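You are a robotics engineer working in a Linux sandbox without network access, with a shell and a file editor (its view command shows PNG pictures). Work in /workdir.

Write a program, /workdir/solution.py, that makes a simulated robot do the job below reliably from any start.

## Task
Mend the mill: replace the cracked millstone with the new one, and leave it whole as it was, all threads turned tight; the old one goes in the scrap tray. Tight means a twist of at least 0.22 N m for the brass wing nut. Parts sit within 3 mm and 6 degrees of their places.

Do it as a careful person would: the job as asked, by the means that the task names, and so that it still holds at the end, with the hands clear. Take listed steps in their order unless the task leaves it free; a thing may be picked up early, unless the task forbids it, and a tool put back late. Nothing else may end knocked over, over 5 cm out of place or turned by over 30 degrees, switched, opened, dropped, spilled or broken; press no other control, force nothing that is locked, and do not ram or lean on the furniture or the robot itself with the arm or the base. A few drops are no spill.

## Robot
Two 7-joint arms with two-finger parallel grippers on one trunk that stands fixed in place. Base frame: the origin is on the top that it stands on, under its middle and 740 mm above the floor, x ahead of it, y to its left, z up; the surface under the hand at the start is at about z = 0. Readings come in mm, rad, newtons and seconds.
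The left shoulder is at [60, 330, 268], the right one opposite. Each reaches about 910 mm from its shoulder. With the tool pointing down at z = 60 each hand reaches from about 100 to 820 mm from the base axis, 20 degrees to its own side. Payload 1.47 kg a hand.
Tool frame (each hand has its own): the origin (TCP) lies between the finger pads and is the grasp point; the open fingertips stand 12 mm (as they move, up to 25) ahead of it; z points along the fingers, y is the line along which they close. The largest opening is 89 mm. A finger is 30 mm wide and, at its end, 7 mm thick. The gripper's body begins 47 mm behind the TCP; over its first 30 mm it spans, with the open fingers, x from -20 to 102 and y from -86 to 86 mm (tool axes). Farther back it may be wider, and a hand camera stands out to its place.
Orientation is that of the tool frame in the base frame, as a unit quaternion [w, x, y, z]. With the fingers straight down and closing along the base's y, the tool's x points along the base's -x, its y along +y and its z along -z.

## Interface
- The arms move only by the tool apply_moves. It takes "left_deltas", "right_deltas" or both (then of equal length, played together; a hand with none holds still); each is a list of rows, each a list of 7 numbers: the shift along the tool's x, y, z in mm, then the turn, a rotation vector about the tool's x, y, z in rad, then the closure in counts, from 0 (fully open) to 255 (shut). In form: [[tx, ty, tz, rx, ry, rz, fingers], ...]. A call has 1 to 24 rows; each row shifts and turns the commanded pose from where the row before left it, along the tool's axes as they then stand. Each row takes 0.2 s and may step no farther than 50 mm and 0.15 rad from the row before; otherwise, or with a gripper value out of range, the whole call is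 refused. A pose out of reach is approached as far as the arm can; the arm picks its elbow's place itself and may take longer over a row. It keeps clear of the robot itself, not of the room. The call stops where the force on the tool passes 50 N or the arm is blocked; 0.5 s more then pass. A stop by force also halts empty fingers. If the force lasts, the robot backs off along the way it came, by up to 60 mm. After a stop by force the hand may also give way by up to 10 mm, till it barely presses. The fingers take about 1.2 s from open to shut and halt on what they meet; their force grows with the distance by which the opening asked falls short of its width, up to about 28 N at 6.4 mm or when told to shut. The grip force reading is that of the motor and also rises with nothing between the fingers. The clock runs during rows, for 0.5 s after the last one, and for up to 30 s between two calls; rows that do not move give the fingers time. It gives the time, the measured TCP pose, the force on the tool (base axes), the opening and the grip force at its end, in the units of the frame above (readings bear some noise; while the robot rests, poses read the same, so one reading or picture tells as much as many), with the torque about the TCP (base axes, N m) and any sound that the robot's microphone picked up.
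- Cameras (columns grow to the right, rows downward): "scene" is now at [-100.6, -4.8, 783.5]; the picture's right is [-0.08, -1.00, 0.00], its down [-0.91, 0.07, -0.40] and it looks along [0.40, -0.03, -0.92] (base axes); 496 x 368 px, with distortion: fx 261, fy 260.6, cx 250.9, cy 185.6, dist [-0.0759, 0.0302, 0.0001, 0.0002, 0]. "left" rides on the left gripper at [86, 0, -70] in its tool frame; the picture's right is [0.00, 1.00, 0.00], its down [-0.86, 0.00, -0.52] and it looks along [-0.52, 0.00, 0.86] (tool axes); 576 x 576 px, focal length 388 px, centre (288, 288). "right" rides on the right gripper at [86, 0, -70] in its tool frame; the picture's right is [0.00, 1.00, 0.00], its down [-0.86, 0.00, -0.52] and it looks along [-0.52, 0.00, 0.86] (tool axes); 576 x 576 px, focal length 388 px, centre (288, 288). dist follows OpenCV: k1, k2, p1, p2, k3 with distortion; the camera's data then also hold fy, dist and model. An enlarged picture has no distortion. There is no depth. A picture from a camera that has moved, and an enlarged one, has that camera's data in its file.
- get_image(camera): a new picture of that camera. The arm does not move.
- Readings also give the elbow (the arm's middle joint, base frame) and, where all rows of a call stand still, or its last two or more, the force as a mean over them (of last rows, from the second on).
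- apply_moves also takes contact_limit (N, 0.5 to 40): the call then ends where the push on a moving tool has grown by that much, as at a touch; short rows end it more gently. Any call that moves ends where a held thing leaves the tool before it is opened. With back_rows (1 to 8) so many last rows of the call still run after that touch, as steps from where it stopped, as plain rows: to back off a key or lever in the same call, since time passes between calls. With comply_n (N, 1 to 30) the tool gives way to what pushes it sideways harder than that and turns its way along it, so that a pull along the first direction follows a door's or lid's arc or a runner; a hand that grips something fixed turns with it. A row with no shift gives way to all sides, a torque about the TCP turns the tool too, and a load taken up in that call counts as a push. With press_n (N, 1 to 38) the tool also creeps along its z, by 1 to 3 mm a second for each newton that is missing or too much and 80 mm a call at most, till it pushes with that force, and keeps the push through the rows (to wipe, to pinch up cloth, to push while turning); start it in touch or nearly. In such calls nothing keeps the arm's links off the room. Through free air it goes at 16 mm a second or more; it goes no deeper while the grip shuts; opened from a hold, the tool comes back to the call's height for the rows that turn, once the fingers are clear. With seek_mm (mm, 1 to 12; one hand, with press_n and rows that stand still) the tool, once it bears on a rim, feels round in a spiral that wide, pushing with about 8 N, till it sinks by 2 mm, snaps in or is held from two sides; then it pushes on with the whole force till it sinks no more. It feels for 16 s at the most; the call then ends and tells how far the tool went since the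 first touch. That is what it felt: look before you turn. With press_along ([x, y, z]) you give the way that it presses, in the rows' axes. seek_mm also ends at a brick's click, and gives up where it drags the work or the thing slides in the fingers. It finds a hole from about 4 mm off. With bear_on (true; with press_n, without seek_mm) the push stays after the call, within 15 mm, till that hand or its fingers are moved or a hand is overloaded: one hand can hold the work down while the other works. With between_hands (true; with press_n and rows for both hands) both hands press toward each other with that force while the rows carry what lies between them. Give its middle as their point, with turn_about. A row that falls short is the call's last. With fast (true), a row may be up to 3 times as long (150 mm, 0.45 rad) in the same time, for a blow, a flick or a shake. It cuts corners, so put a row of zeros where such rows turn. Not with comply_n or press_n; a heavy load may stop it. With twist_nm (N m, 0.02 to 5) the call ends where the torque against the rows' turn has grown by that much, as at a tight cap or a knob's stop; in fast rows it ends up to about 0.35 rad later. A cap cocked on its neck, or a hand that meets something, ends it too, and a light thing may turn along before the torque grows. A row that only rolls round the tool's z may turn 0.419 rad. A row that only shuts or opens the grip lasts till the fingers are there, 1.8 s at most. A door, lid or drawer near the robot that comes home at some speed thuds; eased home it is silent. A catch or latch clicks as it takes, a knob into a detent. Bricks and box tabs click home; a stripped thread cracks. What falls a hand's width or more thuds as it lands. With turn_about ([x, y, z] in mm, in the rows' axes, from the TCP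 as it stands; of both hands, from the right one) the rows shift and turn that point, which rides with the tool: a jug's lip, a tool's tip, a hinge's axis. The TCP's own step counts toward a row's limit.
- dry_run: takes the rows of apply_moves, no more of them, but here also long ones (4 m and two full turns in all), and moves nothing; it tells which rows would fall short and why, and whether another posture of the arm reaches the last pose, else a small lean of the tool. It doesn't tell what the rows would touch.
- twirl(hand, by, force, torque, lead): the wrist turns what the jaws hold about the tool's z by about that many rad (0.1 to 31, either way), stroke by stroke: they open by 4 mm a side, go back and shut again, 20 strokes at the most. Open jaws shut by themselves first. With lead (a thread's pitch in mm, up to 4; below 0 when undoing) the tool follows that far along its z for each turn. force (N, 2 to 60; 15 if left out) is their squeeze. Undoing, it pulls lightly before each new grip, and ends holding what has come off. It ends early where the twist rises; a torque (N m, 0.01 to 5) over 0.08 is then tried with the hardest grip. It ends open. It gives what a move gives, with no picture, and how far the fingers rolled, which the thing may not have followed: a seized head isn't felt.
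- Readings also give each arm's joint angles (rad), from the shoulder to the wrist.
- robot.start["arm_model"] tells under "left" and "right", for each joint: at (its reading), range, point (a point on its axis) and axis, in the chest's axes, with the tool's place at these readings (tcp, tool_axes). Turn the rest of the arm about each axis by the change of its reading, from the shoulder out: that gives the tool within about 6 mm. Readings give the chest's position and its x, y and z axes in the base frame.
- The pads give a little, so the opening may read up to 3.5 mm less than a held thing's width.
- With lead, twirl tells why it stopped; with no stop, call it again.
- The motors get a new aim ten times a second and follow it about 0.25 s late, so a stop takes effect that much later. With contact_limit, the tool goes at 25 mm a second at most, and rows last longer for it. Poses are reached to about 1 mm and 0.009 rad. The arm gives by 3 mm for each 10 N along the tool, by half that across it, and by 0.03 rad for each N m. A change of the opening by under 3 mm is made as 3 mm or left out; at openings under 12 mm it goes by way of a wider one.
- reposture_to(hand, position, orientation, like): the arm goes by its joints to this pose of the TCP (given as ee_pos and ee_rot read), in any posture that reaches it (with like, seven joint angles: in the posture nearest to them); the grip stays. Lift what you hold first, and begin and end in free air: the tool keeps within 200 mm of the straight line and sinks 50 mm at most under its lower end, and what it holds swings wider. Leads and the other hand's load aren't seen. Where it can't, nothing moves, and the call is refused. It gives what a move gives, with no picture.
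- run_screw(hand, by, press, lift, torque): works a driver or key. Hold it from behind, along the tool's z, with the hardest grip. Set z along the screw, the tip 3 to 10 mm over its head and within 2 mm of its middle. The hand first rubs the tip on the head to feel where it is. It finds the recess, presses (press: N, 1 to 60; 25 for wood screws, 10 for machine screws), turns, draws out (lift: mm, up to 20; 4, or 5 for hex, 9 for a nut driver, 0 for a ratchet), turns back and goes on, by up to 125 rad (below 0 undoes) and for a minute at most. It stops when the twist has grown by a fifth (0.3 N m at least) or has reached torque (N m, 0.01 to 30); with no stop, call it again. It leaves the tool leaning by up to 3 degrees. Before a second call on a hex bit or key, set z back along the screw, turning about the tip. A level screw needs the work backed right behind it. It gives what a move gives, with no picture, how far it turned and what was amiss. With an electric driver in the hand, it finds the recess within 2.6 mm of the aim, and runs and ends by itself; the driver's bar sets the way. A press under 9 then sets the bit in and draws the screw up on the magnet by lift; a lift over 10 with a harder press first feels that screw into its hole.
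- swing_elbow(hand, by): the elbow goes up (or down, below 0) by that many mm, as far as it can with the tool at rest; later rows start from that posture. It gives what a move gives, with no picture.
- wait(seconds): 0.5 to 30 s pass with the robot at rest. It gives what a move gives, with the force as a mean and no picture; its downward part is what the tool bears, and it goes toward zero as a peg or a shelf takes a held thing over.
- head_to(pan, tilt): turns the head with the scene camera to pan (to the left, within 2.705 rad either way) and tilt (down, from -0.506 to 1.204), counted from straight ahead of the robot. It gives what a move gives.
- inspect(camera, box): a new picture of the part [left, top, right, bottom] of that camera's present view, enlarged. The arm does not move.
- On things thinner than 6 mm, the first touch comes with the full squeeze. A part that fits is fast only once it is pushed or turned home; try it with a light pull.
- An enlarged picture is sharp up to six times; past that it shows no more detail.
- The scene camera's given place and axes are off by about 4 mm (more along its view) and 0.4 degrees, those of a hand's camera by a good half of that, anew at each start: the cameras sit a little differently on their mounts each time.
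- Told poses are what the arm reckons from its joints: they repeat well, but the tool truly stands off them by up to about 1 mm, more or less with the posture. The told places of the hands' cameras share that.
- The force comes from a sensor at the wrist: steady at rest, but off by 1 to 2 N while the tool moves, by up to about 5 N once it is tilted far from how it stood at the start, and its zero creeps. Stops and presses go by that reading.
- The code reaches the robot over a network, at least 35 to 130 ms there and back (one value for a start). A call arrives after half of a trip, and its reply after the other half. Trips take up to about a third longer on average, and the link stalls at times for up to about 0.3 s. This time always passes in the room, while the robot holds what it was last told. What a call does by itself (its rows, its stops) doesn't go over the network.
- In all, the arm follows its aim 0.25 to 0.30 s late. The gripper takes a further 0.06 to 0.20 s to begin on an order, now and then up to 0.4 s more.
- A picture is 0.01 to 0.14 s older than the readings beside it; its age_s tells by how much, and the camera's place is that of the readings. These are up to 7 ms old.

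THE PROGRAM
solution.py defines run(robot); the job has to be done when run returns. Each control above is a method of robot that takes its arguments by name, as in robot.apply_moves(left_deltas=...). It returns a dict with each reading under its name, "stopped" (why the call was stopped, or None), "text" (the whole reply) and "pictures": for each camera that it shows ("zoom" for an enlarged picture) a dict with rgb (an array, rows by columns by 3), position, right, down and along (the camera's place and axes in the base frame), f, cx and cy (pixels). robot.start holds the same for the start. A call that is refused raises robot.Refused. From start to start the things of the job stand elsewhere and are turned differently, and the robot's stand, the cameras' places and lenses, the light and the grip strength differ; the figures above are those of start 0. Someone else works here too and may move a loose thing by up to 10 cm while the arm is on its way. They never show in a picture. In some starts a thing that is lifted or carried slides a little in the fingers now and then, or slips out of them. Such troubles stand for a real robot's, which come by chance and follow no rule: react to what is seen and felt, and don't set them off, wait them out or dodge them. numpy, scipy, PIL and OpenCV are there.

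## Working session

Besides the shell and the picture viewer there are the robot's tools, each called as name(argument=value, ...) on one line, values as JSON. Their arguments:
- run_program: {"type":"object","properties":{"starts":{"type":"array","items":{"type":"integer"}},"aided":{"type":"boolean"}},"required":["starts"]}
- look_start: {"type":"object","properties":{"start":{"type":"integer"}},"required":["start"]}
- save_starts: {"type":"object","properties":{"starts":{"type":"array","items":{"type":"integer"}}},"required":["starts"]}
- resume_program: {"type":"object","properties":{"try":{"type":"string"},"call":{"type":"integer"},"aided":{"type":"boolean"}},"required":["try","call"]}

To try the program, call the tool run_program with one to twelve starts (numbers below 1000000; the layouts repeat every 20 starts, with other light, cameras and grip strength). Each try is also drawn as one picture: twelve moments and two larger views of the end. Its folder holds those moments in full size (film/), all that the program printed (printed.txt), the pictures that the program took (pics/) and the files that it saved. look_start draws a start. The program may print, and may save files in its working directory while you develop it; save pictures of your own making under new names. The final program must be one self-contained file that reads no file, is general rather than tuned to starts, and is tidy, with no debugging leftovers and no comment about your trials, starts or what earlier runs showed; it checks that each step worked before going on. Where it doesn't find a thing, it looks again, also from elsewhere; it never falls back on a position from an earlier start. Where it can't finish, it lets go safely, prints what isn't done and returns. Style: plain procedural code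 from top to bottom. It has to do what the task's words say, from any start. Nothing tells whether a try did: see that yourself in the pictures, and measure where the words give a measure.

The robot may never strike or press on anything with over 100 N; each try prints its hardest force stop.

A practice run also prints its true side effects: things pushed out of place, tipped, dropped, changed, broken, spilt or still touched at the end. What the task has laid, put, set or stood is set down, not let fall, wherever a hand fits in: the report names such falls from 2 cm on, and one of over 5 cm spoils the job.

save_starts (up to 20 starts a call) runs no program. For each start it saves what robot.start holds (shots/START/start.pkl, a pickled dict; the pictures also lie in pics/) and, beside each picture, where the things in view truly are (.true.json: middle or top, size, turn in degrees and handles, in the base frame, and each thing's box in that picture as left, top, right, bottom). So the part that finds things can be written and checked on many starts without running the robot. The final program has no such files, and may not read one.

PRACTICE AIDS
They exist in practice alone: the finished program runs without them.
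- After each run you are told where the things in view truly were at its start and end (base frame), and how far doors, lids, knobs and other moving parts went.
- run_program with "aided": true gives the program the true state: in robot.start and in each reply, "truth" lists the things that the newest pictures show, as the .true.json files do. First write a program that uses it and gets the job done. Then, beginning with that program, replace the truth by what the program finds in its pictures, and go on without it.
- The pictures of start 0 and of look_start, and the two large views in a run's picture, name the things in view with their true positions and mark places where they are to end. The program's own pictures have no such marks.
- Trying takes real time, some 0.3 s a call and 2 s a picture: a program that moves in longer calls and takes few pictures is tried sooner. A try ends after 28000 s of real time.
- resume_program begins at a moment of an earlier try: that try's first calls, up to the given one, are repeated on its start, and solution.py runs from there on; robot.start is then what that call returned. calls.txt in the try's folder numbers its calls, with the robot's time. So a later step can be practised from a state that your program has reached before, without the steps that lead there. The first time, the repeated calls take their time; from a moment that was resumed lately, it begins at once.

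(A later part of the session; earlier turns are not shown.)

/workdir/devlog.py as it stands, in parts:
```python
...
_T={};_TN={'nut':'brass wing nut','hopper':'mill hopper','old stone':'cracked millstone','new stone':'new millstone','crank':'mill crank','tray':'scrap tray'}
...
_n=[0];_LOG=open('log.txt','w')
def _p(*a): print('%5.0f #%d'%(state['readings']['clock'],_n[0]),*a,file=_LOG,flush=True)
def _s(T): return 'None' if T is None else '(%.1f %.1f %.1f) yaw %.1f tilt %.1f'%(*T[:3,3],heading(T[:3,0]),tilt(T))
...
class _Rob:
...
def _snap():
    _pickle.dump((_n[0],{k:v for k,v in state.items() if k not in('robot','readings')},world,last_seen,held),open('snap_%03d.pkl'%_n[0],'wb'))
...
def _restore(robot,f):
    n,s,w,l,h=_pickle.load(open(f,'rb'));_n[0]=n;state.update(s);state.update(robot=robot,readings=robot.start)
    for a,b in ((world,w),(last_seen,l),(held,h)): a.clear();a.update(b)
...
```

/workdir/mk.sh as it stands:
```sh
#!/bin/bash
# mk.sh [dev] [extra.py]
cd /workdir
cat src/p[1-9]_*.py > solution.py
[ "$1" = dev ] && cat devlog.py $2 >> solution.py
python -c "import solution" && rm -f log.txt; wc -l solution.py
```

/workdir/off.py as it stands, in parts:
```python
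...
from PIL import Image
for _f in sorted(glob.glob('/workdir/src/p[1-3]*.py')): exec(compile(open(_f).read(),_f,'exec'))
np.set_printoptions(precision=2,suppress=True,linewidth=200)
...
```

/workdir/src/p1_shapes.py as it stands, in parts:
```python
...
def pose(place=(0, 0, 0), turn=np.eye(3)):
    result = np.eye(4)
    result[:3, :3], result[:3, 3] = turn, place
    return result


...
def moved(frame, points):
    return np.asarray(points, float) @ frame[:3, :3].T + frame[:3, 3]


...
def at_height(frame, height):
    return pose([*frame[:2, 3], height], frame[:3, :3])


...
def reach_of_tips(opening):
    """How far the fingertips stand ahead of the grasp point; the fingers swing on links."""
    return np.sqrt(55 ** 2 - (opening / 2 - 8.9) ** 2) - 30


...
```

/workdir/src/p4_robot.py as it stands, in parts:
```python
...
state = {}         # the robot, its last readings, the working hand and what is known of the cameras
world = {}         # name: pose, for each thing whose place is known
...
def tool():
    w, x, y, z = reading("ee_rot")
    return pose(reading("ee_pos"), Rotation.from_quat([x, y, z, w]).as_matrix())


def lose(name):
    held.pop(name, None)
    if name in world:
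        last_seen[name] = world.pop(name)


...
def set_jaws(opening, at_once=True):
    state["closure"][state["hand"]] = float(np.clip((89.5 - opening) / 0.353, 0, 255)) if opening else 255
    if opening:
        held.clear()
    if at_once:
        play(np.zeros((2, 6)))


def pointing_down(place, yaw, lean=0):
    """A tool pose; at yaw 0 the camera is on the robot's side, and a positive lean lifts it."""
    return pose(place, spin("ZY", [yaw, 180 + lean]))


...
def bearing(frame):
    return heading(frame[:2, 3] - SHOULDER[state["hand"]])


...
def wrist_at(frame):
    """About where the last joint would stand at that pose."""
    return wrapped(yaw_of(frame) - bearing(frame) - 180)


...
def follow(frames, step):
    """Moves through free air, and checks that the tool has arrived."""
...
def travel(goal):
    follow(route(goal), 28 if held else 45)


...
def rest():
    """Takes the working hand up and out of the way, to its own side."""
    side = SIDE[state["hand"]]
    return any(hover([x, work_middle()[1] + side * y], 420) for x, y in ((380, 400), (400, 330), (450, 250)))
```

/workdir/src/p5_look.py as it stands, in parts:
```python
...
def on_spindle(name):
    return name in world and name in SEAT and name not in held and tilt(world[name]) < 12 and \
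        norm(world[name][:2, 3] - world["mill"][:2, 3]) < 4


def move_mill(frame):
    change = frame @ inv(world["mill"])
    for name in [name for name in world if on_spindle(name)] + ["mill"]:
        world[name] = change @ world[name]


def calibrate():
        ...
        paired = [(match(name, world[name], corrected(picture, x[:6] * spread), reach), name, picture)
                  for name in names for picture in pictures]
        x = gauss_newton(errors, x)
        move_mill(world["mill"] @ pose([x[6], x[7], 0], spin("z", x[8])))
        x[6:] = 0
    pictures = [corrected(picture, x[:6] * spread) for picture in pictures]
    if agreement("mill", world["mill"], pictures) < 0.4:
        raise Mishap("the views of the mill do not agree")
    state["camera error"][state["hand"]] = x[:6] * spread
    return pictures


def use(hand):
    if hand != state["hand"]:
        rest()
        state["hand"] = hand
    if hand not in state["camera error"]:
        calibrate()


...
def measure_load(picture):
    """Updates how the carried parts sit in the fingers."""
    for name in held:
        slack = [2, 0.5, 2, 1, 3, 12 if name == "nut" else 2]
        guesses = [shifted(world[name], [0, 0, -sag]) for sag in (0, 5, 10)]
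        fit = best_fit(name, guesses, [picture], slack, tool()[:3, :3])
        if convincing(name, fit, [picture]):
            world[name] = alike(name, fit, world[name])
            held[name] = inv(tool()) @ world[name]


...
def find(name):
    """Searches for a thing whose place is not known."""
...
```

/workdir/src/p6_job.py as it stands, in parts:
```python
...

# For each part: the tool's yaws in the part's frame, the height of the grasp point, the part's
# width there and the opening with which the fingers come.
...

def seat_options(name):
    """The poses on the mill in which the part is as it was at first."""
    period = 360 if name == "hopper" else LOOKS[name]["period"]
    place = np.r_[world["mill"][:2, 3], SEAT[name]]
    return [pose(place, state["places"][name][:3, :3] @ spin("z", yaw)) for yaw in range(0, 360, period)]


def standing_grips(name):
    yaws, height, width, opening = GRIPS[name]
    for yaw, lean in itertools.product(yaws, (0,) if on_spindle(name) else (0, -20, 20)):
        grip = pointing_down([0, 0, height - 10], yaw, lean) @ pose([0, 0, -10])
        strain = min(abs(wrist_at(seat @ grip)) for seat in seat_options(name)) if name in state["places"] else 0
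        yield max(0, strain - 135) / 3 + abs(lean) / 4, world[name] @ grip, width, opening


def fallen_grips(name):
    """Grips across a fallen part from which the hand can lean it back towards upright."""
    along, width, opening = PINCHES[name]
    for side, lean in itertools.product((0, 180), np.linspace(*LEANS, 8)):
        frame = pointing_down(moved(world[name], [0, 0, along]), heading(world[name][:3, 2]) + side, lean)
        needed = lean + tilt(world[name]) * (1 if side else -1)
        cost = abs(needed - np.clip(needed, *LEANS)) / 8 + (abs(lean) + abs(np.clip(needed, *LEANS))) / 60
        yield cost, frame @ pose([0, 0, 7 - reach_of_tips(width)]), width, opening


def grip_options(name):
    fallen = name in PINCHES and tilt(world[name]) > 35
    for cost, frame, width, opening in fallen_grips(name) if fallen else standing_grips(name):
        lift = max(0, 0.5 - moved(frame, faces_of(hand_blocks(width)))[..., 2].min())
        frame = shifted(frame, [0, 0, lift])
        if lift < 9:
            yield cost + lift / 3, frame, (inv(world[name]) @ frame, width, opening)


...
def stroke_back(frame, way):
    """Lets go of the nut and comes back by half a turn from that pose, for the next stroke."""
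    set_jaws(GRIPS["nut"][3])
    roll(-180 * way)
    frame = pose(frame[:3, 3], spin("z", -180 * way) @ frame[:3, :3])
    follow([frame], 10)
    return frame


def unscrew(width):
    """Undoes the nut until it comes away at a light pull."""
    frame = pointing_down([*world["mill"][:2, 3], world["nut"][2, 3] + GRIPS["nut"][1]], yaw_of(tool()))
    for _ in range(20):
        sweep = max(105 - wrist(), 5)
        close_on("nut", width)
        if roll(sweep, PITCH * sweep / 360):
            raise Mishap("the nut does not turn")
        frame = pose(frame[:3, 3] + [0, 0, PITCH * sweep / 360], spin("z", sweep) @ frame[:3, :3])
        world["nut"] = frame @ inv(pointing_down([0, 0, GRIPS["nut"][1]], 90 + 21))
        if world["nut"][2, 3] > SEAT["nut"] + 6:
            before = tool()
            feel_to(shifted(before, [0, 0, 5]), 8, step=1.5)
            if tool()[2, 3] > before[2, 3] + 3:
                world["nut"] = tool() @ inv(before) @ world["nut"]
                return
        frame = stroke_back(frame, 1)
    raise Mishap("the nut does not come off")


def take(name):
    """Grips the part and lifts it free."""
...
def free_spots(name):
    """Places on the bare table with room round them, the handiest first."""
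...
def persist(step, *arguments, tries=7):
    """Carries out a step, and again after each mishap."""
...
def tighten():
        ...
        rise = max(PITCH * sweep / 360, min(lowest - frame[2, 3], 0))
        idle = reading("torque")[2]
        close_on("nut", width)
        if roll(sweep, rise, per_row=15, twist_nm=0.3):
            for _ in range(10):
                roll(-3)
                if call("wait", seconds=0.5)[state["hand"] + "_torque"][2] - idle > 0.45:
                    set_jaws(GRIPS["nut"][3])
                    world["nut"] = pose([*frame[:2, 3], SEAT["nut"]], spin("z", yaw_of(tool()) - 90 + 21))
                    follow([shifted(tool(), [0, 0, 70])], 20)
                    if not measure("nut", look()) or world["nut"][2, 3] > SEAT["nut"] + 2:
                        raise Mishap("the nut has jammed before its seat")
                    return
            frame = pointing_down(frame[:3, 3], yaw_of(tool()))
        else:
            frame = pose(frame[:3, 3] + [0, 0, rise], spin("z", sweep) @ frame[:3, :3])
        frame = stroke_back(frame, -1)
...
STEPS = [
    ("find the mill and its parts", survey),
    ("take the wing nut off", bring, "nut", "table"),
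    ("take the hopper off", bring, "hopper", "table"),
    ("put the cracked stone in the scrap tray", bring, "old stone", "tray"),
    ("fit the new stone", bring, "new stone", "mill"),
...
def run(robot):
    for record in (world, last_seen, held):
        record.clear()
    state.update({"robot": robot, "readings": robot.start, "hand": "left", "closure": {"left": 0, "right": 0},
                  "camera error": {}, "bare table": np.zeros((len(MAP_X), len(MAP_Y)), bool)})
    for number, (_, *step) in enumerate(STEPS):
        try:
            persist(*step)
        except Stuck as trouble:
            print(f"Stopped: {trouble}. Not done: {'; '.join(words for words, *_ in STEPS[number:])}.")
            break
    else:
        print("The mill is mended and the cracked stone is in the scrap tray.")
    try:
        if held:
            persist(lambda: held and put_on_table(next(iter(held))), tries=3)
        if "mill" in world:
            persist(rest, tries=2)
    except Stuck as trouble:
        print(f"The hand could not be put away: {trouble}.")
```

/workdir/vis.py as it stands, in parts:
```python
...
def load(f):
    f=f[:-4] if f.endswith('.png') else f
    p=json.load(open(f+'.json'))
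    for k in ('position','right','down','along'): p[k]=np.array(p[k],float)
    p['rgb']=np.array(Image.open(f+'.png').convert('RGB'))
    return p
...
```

View /workdir/m.png

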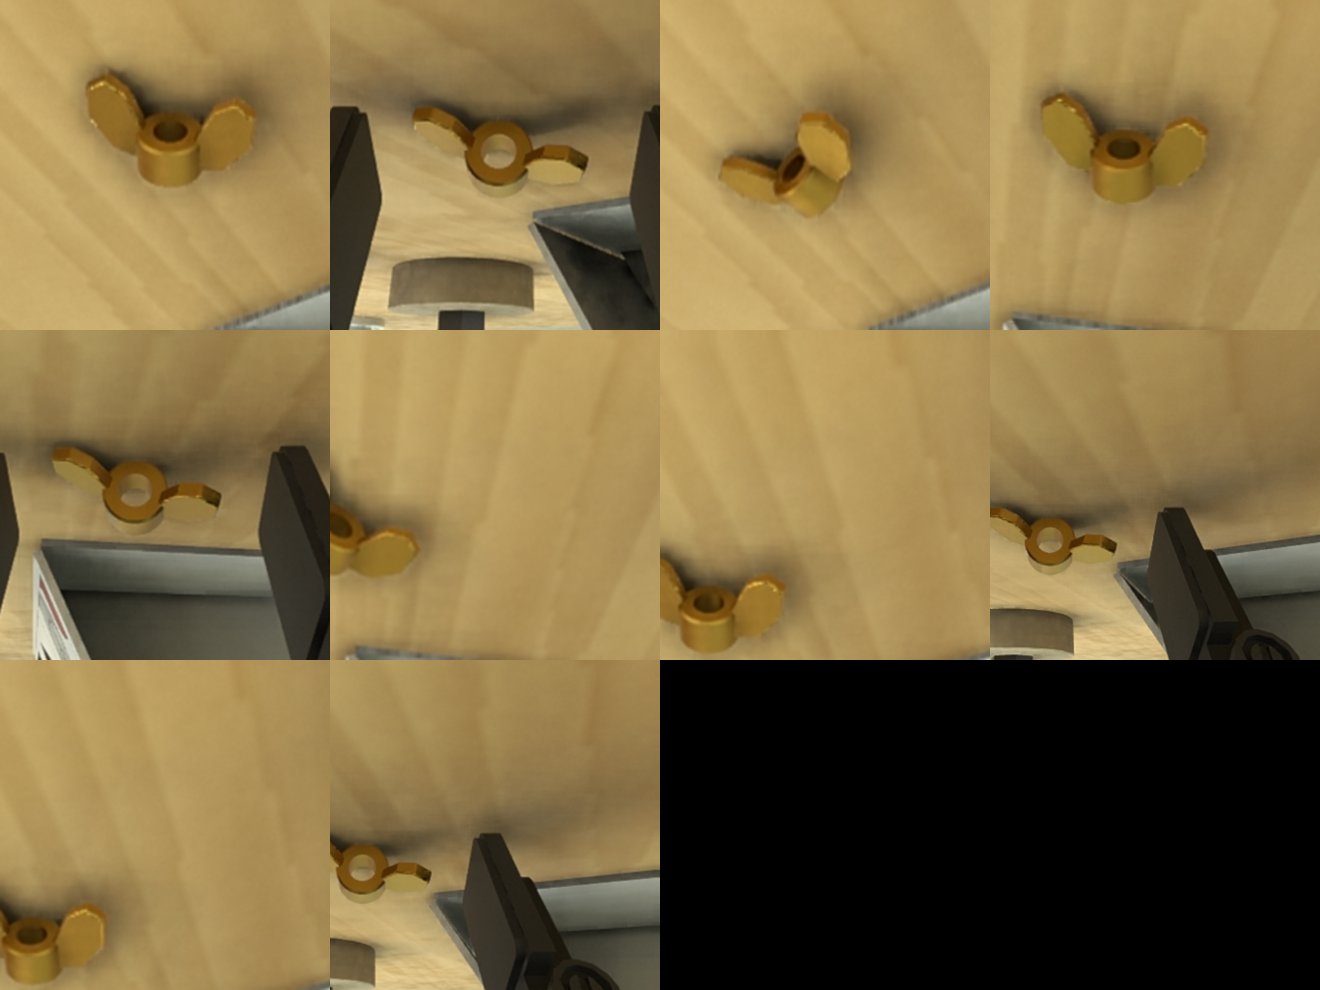

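```bash
cd /workdir && cat > ed.py <<'E'
def sub(f,a,b,n=1):
    f='/workdir/src/'+{1:'p1_shapes',2:'p2_fit',3:'p3_search',4:'p4_robot',5:'p5_look',6:'p6_job'}[f]+'.py'
    s=open(f).read(); assert s.count(a)==n,(f,a,s.count(a)); open(f,'w').write(s.replace(a,b))
def cut(f,a,b,new):
    f='/workdir/src/'+{1:'p1_shapes',2:'p2_fit',3:'p3_search',4:'p4_robot',5:'p5_look',6:'p6_job'}[f]+'.py'
    s=open(f).read(); i=s.index(a); j=s.index(b,i) if b else len(s); open(f,'w').write(s[:i]+new+s[j:])
E
python - <<'E'
from ed import *
cut(6,'# For each part: the tool','def seat_options','''NUT_GRIP = 27                  # the grasp point's height over the nut's foot, with the fingertips on its hub
NUT_PLAY = 21                  # how far the fingers turn on the hub before they meet the wings
LOWEST_OVER_SPINDLE = 116.5    # any lower, and the palm would meet the spindle's tip
LEANS = (-25, 70)              # how far the hand can lean near the table

# The grips on each upright part, best first: the tool's yaws in the part's frame, the height of
# the grasp point, the part's width there and the opening with which the fingers come.
GRIPS = {
    "nut": [((90, 270), NUT_GRIP, 16.7, 40), ((0, 180), 32, 41, 54)],
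    "hopper": [(range(18, 360, 36), 41, 54, 78)],
    "old stone": [(range(0, 360, 60), 64, 28, 50)],
    "new stone": [(range(0, 360, 60), 57, 28, 56)],
    "crank": [((60, 120, 240, 300), 26.5, 42, 62)],
}
# The grips across a part that has fallen over: the hand's leans, the place along the part's axis,
# the part's width there and the opening.
PINCHES = {"nut": ((0,), 15.5, 40, 54), "hopper": (np.linspace(*LEANS, 9), 27, 55, 78)}


''')
cut(6,'def standing_grips','def fallen_grips','''def standing_grips(name):
    grips, leans = (GRIPS[name][:1], (0,)) if on_spindle(name) else (GRIPS[name], (0, -20, 20))
    for rank, (yaws, height, width, opening) in enumerate(grips):
        for yaw, lean in itertools.product(yaws, leans):
            grip = pointing_down([0, 0, height - 10], yaw, lean) @ pose([0, 0, -10])
            strain = min(abs(wrist_at(seat @ grip)) for seat in seat_options(name)) if name != "old stone" else 0
            yield 3 * rank + abs(lean) / 4 + max(0, strain - 135) / 3, world[name] @ grip, width, opening


''')
sub(6,'''    along, width, opening = PINCHES[name]
    for side, lean in itertools.product((0, 180), np.linspace(*LEANS, 8)):''','''    leans, along, width, opening = PINCHES[name]
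    for side, lean in itertools.product((0, 180), leans):''')
sub(6,'pose([0, 0, 7 - reach_of_tips(width)])','pose([0, 0, 10 - reach_of_tips(width)])')
sub(6,'max(0, 0.5 - moved(frame','max(0, -1.5 - moved(frame')
sub(6,'set_jaws(GRIPS["nut"][3])','set_jaws(52)',2)
sub(6,'GRIPS["nut"][1]','NUT_GRIP',4)
sub(6,'90 + 21))\n        if','90 + NUT_PLAY))\n        if')
sub(6,'- 90 + 21))','- 90 + NUT_PLAY))')
sub(5,'slack = [2, 0.5, 2, 1, 3, 12 if name == "nut" else 2]','slack = [2, 0.5, 2, 5, 5, 12] if name == "nut" else [2, 0.5, 2, 1, 3, 2]')
sub(5,'''    state["camera error"][state["hand"]] = x[:6] * spread
''','''    state["camera error"][state["hand"]] = x[:6] * spread
    state["mill as seen"][state["hand"]] = world["mill"]
''')
sub(5,'''    if hand != state["hand"]:
        rest()
        state["hand"] = hand
    if hand not in''','''    """Changes the working hand. Each arm reckons the mill's place a little differently."""
    if hand != state["hand"]:
        rest()
        state["hand"] = hand
        move_mill(state["mill as seen"].get(hand, world["mill"]))
    if hand not in''')
sub(6,'''"camera error": {}, "bare table"''','''"camera error": {}, "mill as seen": {}, "bare table"''')
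E
cat >> devlog.py <<'E'
def _resume(folder,snap,callno,go):
    global run
    def run(robot):
        r=_Rob(robot);_restore(r,'/workdir/runs/%s/snap_%03d.pkl'%(folder,snap));_n[0]=callno
        state.setdefault('mill as seen',{'left':world['mill']})
        st=_pickle.load(open('/workdir/shots/%d/start.pkl'%(int(folder.split('start')[1])%20),'rb'))
        r.start={**robot.start,'pictures':st['pictures']}
        t=_time.time()
        try: go()
        except Stuck as e: print('STUCK',e)
        print('real %.0f'%(_time.time()-t))
def _steps(k):
    for _,*step in STEPS[k:]: persist(*step)
def _truth(n):
    t=_T.get(_TN[n]);return None if t is None else (t['centre'],t['yaw'],t['tilt'])
def _drop(name,h,lean,spot=None):
    persist(lambda:name in held or take(name),tries=3)
    spot=free_spots(name)[0] if spot is None else spot
    travel(pointing_down([*spot,h],bearing(pose([*spot,0]))+180,lean))
    follow([at_height(tool(),h)],20);_snap()
    set_jaws(88);lose(name);_p('DROPPED',name,spot,h,lean)
    find(name);_p('FOUND',name,_s(world[name]),_truth(name));_snap()
    persist(bring,name,'table',tries=5);_p('PARKED',name,_s(world[name]),_truth(name))
E
cat > x_r.py <<'E'
def _go():
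    state['closure']['left']=4.2;lose('nut')
    find('nut');_p('FOUND',_s(world['nut']),_truth('nut'));_snap()
    persist(bring,'nut','table',tries=4);_p('PARKED',_s(world['nut']),_truth('nut'))
    _drop('hopper',70,65)
    _drop('nut',60,70)
    _drop('hopper',200,50)
_resume('018_start3',226,229,_go)
E
./mk.sh dev x_r.py; sed -n 226,231p runs/018_start3/calls.txt
```

```text
1457 solution.py
226 346.1 s apply_moves
227 348.6 s apply_moves
228 349.6 s apply_moves
229 351.6 s apply_moves
230 351.6 s dry_run
231 356.1 s apply_moves
```

resume_program(try="runs/018_start3", call=229, aided=true)

```text
start 3: the program ran to its end; ended at 445 s after 70 calls; force stops 0; side effects: none; picture: runs/019_start3/film.png
truly, at the start (base frame, mm): new millstone middle [435.0, -110.0, 24.0], turned -159.0 degrees; mill crank middle [330.0, 55.0, 109.0], turned -90.0 degrees; mill hopper middle [330.0, 60.0, 124.0], turned -90.0 degrees; brass wing nut middle [330.0, 60.0, 155.0], turned -90.0 degrees; cracked millstone middle [330.0, 60.0, 80.0], turned -90.0 degrees; scrap tray top [300.0, 270.0, 4.0], turned -90.0 degrees; scrap tray middle [300.0, 270.0, 11.0], turned -90.0 degrees; corn mill leaflet middle [637.0, -221.0, 133.0], turned -91.0 degrees
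truly, at the end (base frame, mm): 
Trying again: the hand did not get where it was sent.
Trying again: the nut slipped out of the fingers.
Trying again: the fingers did not close properly on the nut.
Trying again: the fingers did not close properly on the nut.
STUCK the same step keeps going wrong
real 163
```

```bash
cd /workdir && cat runs/019_start3/log.txt | grep -v "text:" | cut -c1-170 | tail -58; ls runs/019_start3/film runs/019_start3/pics | grep png | tr '\n' ' '
```

```text
  356 #231    at [-0.8  1.   0. ] tool (529.8 141.0 330.0) yaw 67.8 wr -90 w 87.2 F [0.2, 0.0, 0.5] Tz -0.01
  358 #234    at [ 0.7 -0.  -0.5] tool (583.0 70.7 254.5) yaw 54.0 wr -96 w 87.2 F [0.5, -0.2, 0.6] Tz 0.01
  362 #237    at [ 0.9  0.4 -0.3] tool (583.2 71.1 261.0) yaw -206.7 wr -1 w 87.2 F [0.2, 0.0, 0.5] Tz 0.00
  367 #240    at [-0.1 -0.1  0.1] tool (582.2 70.6 205.1) yaw -106.3 wr 97 w 87.2 F [0.2, 0.0, 0.5] Tz -0.01
  367 #241    conv nut 3 (582.4 63.0 8.1) yaw -31.3 tilt 89.2 a 0.57 k 0.83 True err [2.8 0.5 0.2] true yaw 237 tilt 90
  367 #241 EXAMINE nut [582.3  70.7   8.2] True
  367 #241 FOUND (582.4 63.0 8.1) yaw 148.7 tilt 89.2 ([586.0, 72.0, 8.0], 147.0, 90)
  372 #243    at [-0.3 -0.3  0. ] tool (590.7 75.5 205.0) yaw -123.8 wr 79 w 54.4 F [0.2, 0.0, 0.4] Tz -0.01
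  372 #244    conv nut 1 (583.0 62.9 8.1) yaw 148.9 tilt 89.4 a 0.54 k 0.79 True err [3.2 0.5 0.2] true yaw 237 tilt 90
  374 #245    at [0.4 0.6 0.5] tool (592.0 76.6 67.9) yaw -123.3 wr 79 w 54.4 F [0.1, -0.2, 0.4] Tz -0.01
  377 #246    feel [591.5  75.9  22.4] 7  tool (591.5 75.6 22.7) yaw -122.8 wr 79 w 54.4 F [-0.5, 0.2, 2.9] Tz 0.00
  377 #247    conv nut 1 (582.6 63.1 8.2) yaw 149.4 tilt 89.2 a 0.71 k 0.85 True err [2.9 0.7 0.4] true yaw 237 tilt 90
  378 #248    feel [591.1  76.   22.5] 7  tool (591.5 75.8 22.8) yaw -123.3 wr 78 w 54.4 F [0.5, -0.6, 3.1] Tz -0.02
  379 #249    closed nut tool (591.7 76.1 24.6) yaw -123.3 wr 78 w 41.2 F [-0.4, -0.3, 6.1] Tz -0.01
  381 #250    at [-0.6  0.3 -2.9] tool (591.1 76.4 51.7) yaw -123.3 wr 78 w 41.2 F [0.2, 0.0, 0.1] Tz -0.01
  381 #250 TAKEN nut left
  388 #257       STOP stopped in row 8 (left hand): the arm was blocked (hand on something outside); the commanded pose is now the measured one
  390 #257    !! follow Mishap the hand did not get where it was sent tool (593.1 176.3 103.4) yaw 76.9 wr -139 w 41.2 F [0.4, -1.8, 0.9] Tz -0.09
  390 #258 RECOVER
  390 #264       STOP stopped in row 5 (left hand): the held thing left the tool; the commanded pose is now the measured one
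  393 #264    !! follow Mishap the nut slipped out of the fingers tool (593.8 175.6 68.4) yaw 76.5 wr -142 w 19.6 F [0.2, -2.0, 1.2] Tz -0.08
  396 #266 RECOVER
  400 #268    at [0.  1.  0.6] tool (591.4 166.9 330.6) yaw 72.8 wr -89 w 44.8 F [0.4, 0.0, 0.6] Tz 0.00
  403 #271    at [-0.6 -1.  -1. ] tool (565.5 224.9 169.0) yaw 68.6 wr -99 w 44.8 F [0.3, 0.0, 0.3] Tz -0.01
  407 #274    at [0.4 0.5 0.8] tool (566.5 226.4 170.8) yaw -191.6 wr -1 w 44.8 F [0.2, -0.1, 0.4] Tz -0.01
  412 #277    at [0.2 1.1 0.7] tool (566.3 227.0 170.7) yaw -91.8 wr 97 w 44.8 F [0.3, -0.2, 0.5] Tz -0.01
  412 #278    conv nut 3 (566.1 221.9 22.9) yaw 12.1 tilt 179.2 a 0.62 k 0.79 True err [ 1.9 -0.  -0.6] true yaw 192 tilt 180
  412 #278 EXAMINE nut [566.1 225.9   8.2] True
  417 #280    at [ 0.1 -0.4 -0.8] tool (566.0 221.6 134.2) yaw -42.8 wr 144 w 54.0 F [0.2, -0.2, 0.5] Tz -0.01
  417 #281    conv nut 1 (565.9 221.7 22.8) yaw 12.3 tilt 179.3 a 0.56 k 0.75 True err [ 1.7 -0.2 -0.7] true yaw 192 tilt 180
  418 #282    at [ 0.4 -0.4  1. ] tool (566.1 221.7 68.3) yaw -42.5 wr 142 w 54.0 F [0.3, -0.1, 0.5] Tz -0.01
  421 #283    feel [565.7 221.9  22.3] 7  tool (565.7 222.3 22.6) yaw -42.5 wr 140 w 54.0 F [0.3, -0.2, 2.0] Tz 0.00
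  421 #284    conv nut 1 (566.2 221.5 22.0) yaw 12.1 tilt 179.1 a 0.68 k 0.89 True err [ 2.1 -0.4 -1.5] true yaw 192 tilt 180
  422 #285    feel [566.1 221.6  21.6] 7  tool (565.5 222.4 22.7) yaw -42.7 wr 139 w 54.4 F [-1.3, 1.7, 5.7] Tz 0.07
  424 #286    !! close_on Mishap the fingers did not close properly on the nut tool (567.6 222.3 25.6) yaw -42.9 wr 139 w 16.0 F [1.3, 2.2, 8.5] Tz -0.04
  424 #286    !! take Mishap the fingers did not close properly on the nut tool (567.6 222.3 25.6) yaw -42.9 wr 139 w 16.0 F [1.3, 2.2, 8.5] Tz -0.04
  424 #286    !! take Mishap the fingers did not close properly on the nut tool (567.6 222.3 25.6) yaw -42.9 wr 139 w 16.0 F [1.3, 2.2, 8.5] Tz -0.04
  427 #288 RECOVER
  434 #291    at [ 0.2 -0.4 -0.6] tool (566.2 221.2 134.4) yaw -207.3 wr -15 w 53.6 F [0.4, 0.0, 0.5] Tz -0.01
  434 #292    conv nut 1 (566.7 223.3 22.2) yaw 15.8 tilt 178.6 a 0.48 k 0.61 True err [ 1.4  0.4 -1.3] true yaw 208 tilt 180
  435 #293    at [-0.4  0.3 -0. ] tool (566.4 223.6 67.5) yaw -203.9 wr -13 w 53.6 F [0.4, 0.1, 0.4] Tz 0.00
  438 #294    feel [566.4 223.4  22.5] 7  tool (567.0 223.3 22.7) yaw -203.4 wr -12 w 53.6 F [0.3, -0.1, 0.8] Tz 0.00
  438 #295    conv nut 1 (566.7 223.2 22.2) yaw 28.0 tilt 178.4 a 0.75 k 0.80 True err [ 1.4  0.4 -1.3] true yaw 208 tilt 180
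  439 #296    feel [566.5 223.3  22.5] 7  tool (566.2 223.5 23.1) yaw -191.6 wr -1 w 53.6 F [0.5, -0.2, 0.6] Tz 0.00
  441 #297    !! close_on Mishap the fingers did not close properly on the nut tool (566.5 220.7 25.5) yaw -191.9 wr -1 w 16.0 F [-0.3, -2.8, 5.9] Tz -0.04
  441 #297    !! take Mishap the fingers did not close properly on the nut tool (566.5 220.7 25.5) yaw -191.9 wr -1 w 16.0 F [-0.3, -2.8, 5.9] Tz -0.04
  441 #297    !! take Mishap the fingers did not close properly on the nut tool (566.5 220.7 25.5) yaw -191.9 wr -1 w 16.0 F [-0.3, -2.8, 5.9] Tz -0.04
  445 #299 RECOVER
00_0s.png 01_27s.png 02_53s.png 03_77s.png 04_101s.png 05_129s.png 06_151s.png 07_189s.png 08_239s.png 09_299s.png 10_372s.png 11_445s.png 271_left.png 274_left.png 277_left.png 280_left.png 284_left.png 287_left.png 310_left.png 313_left.png 316_left.png 319_left.png 323_left.png 326_left.png 334_left.png 338_left.png 
```

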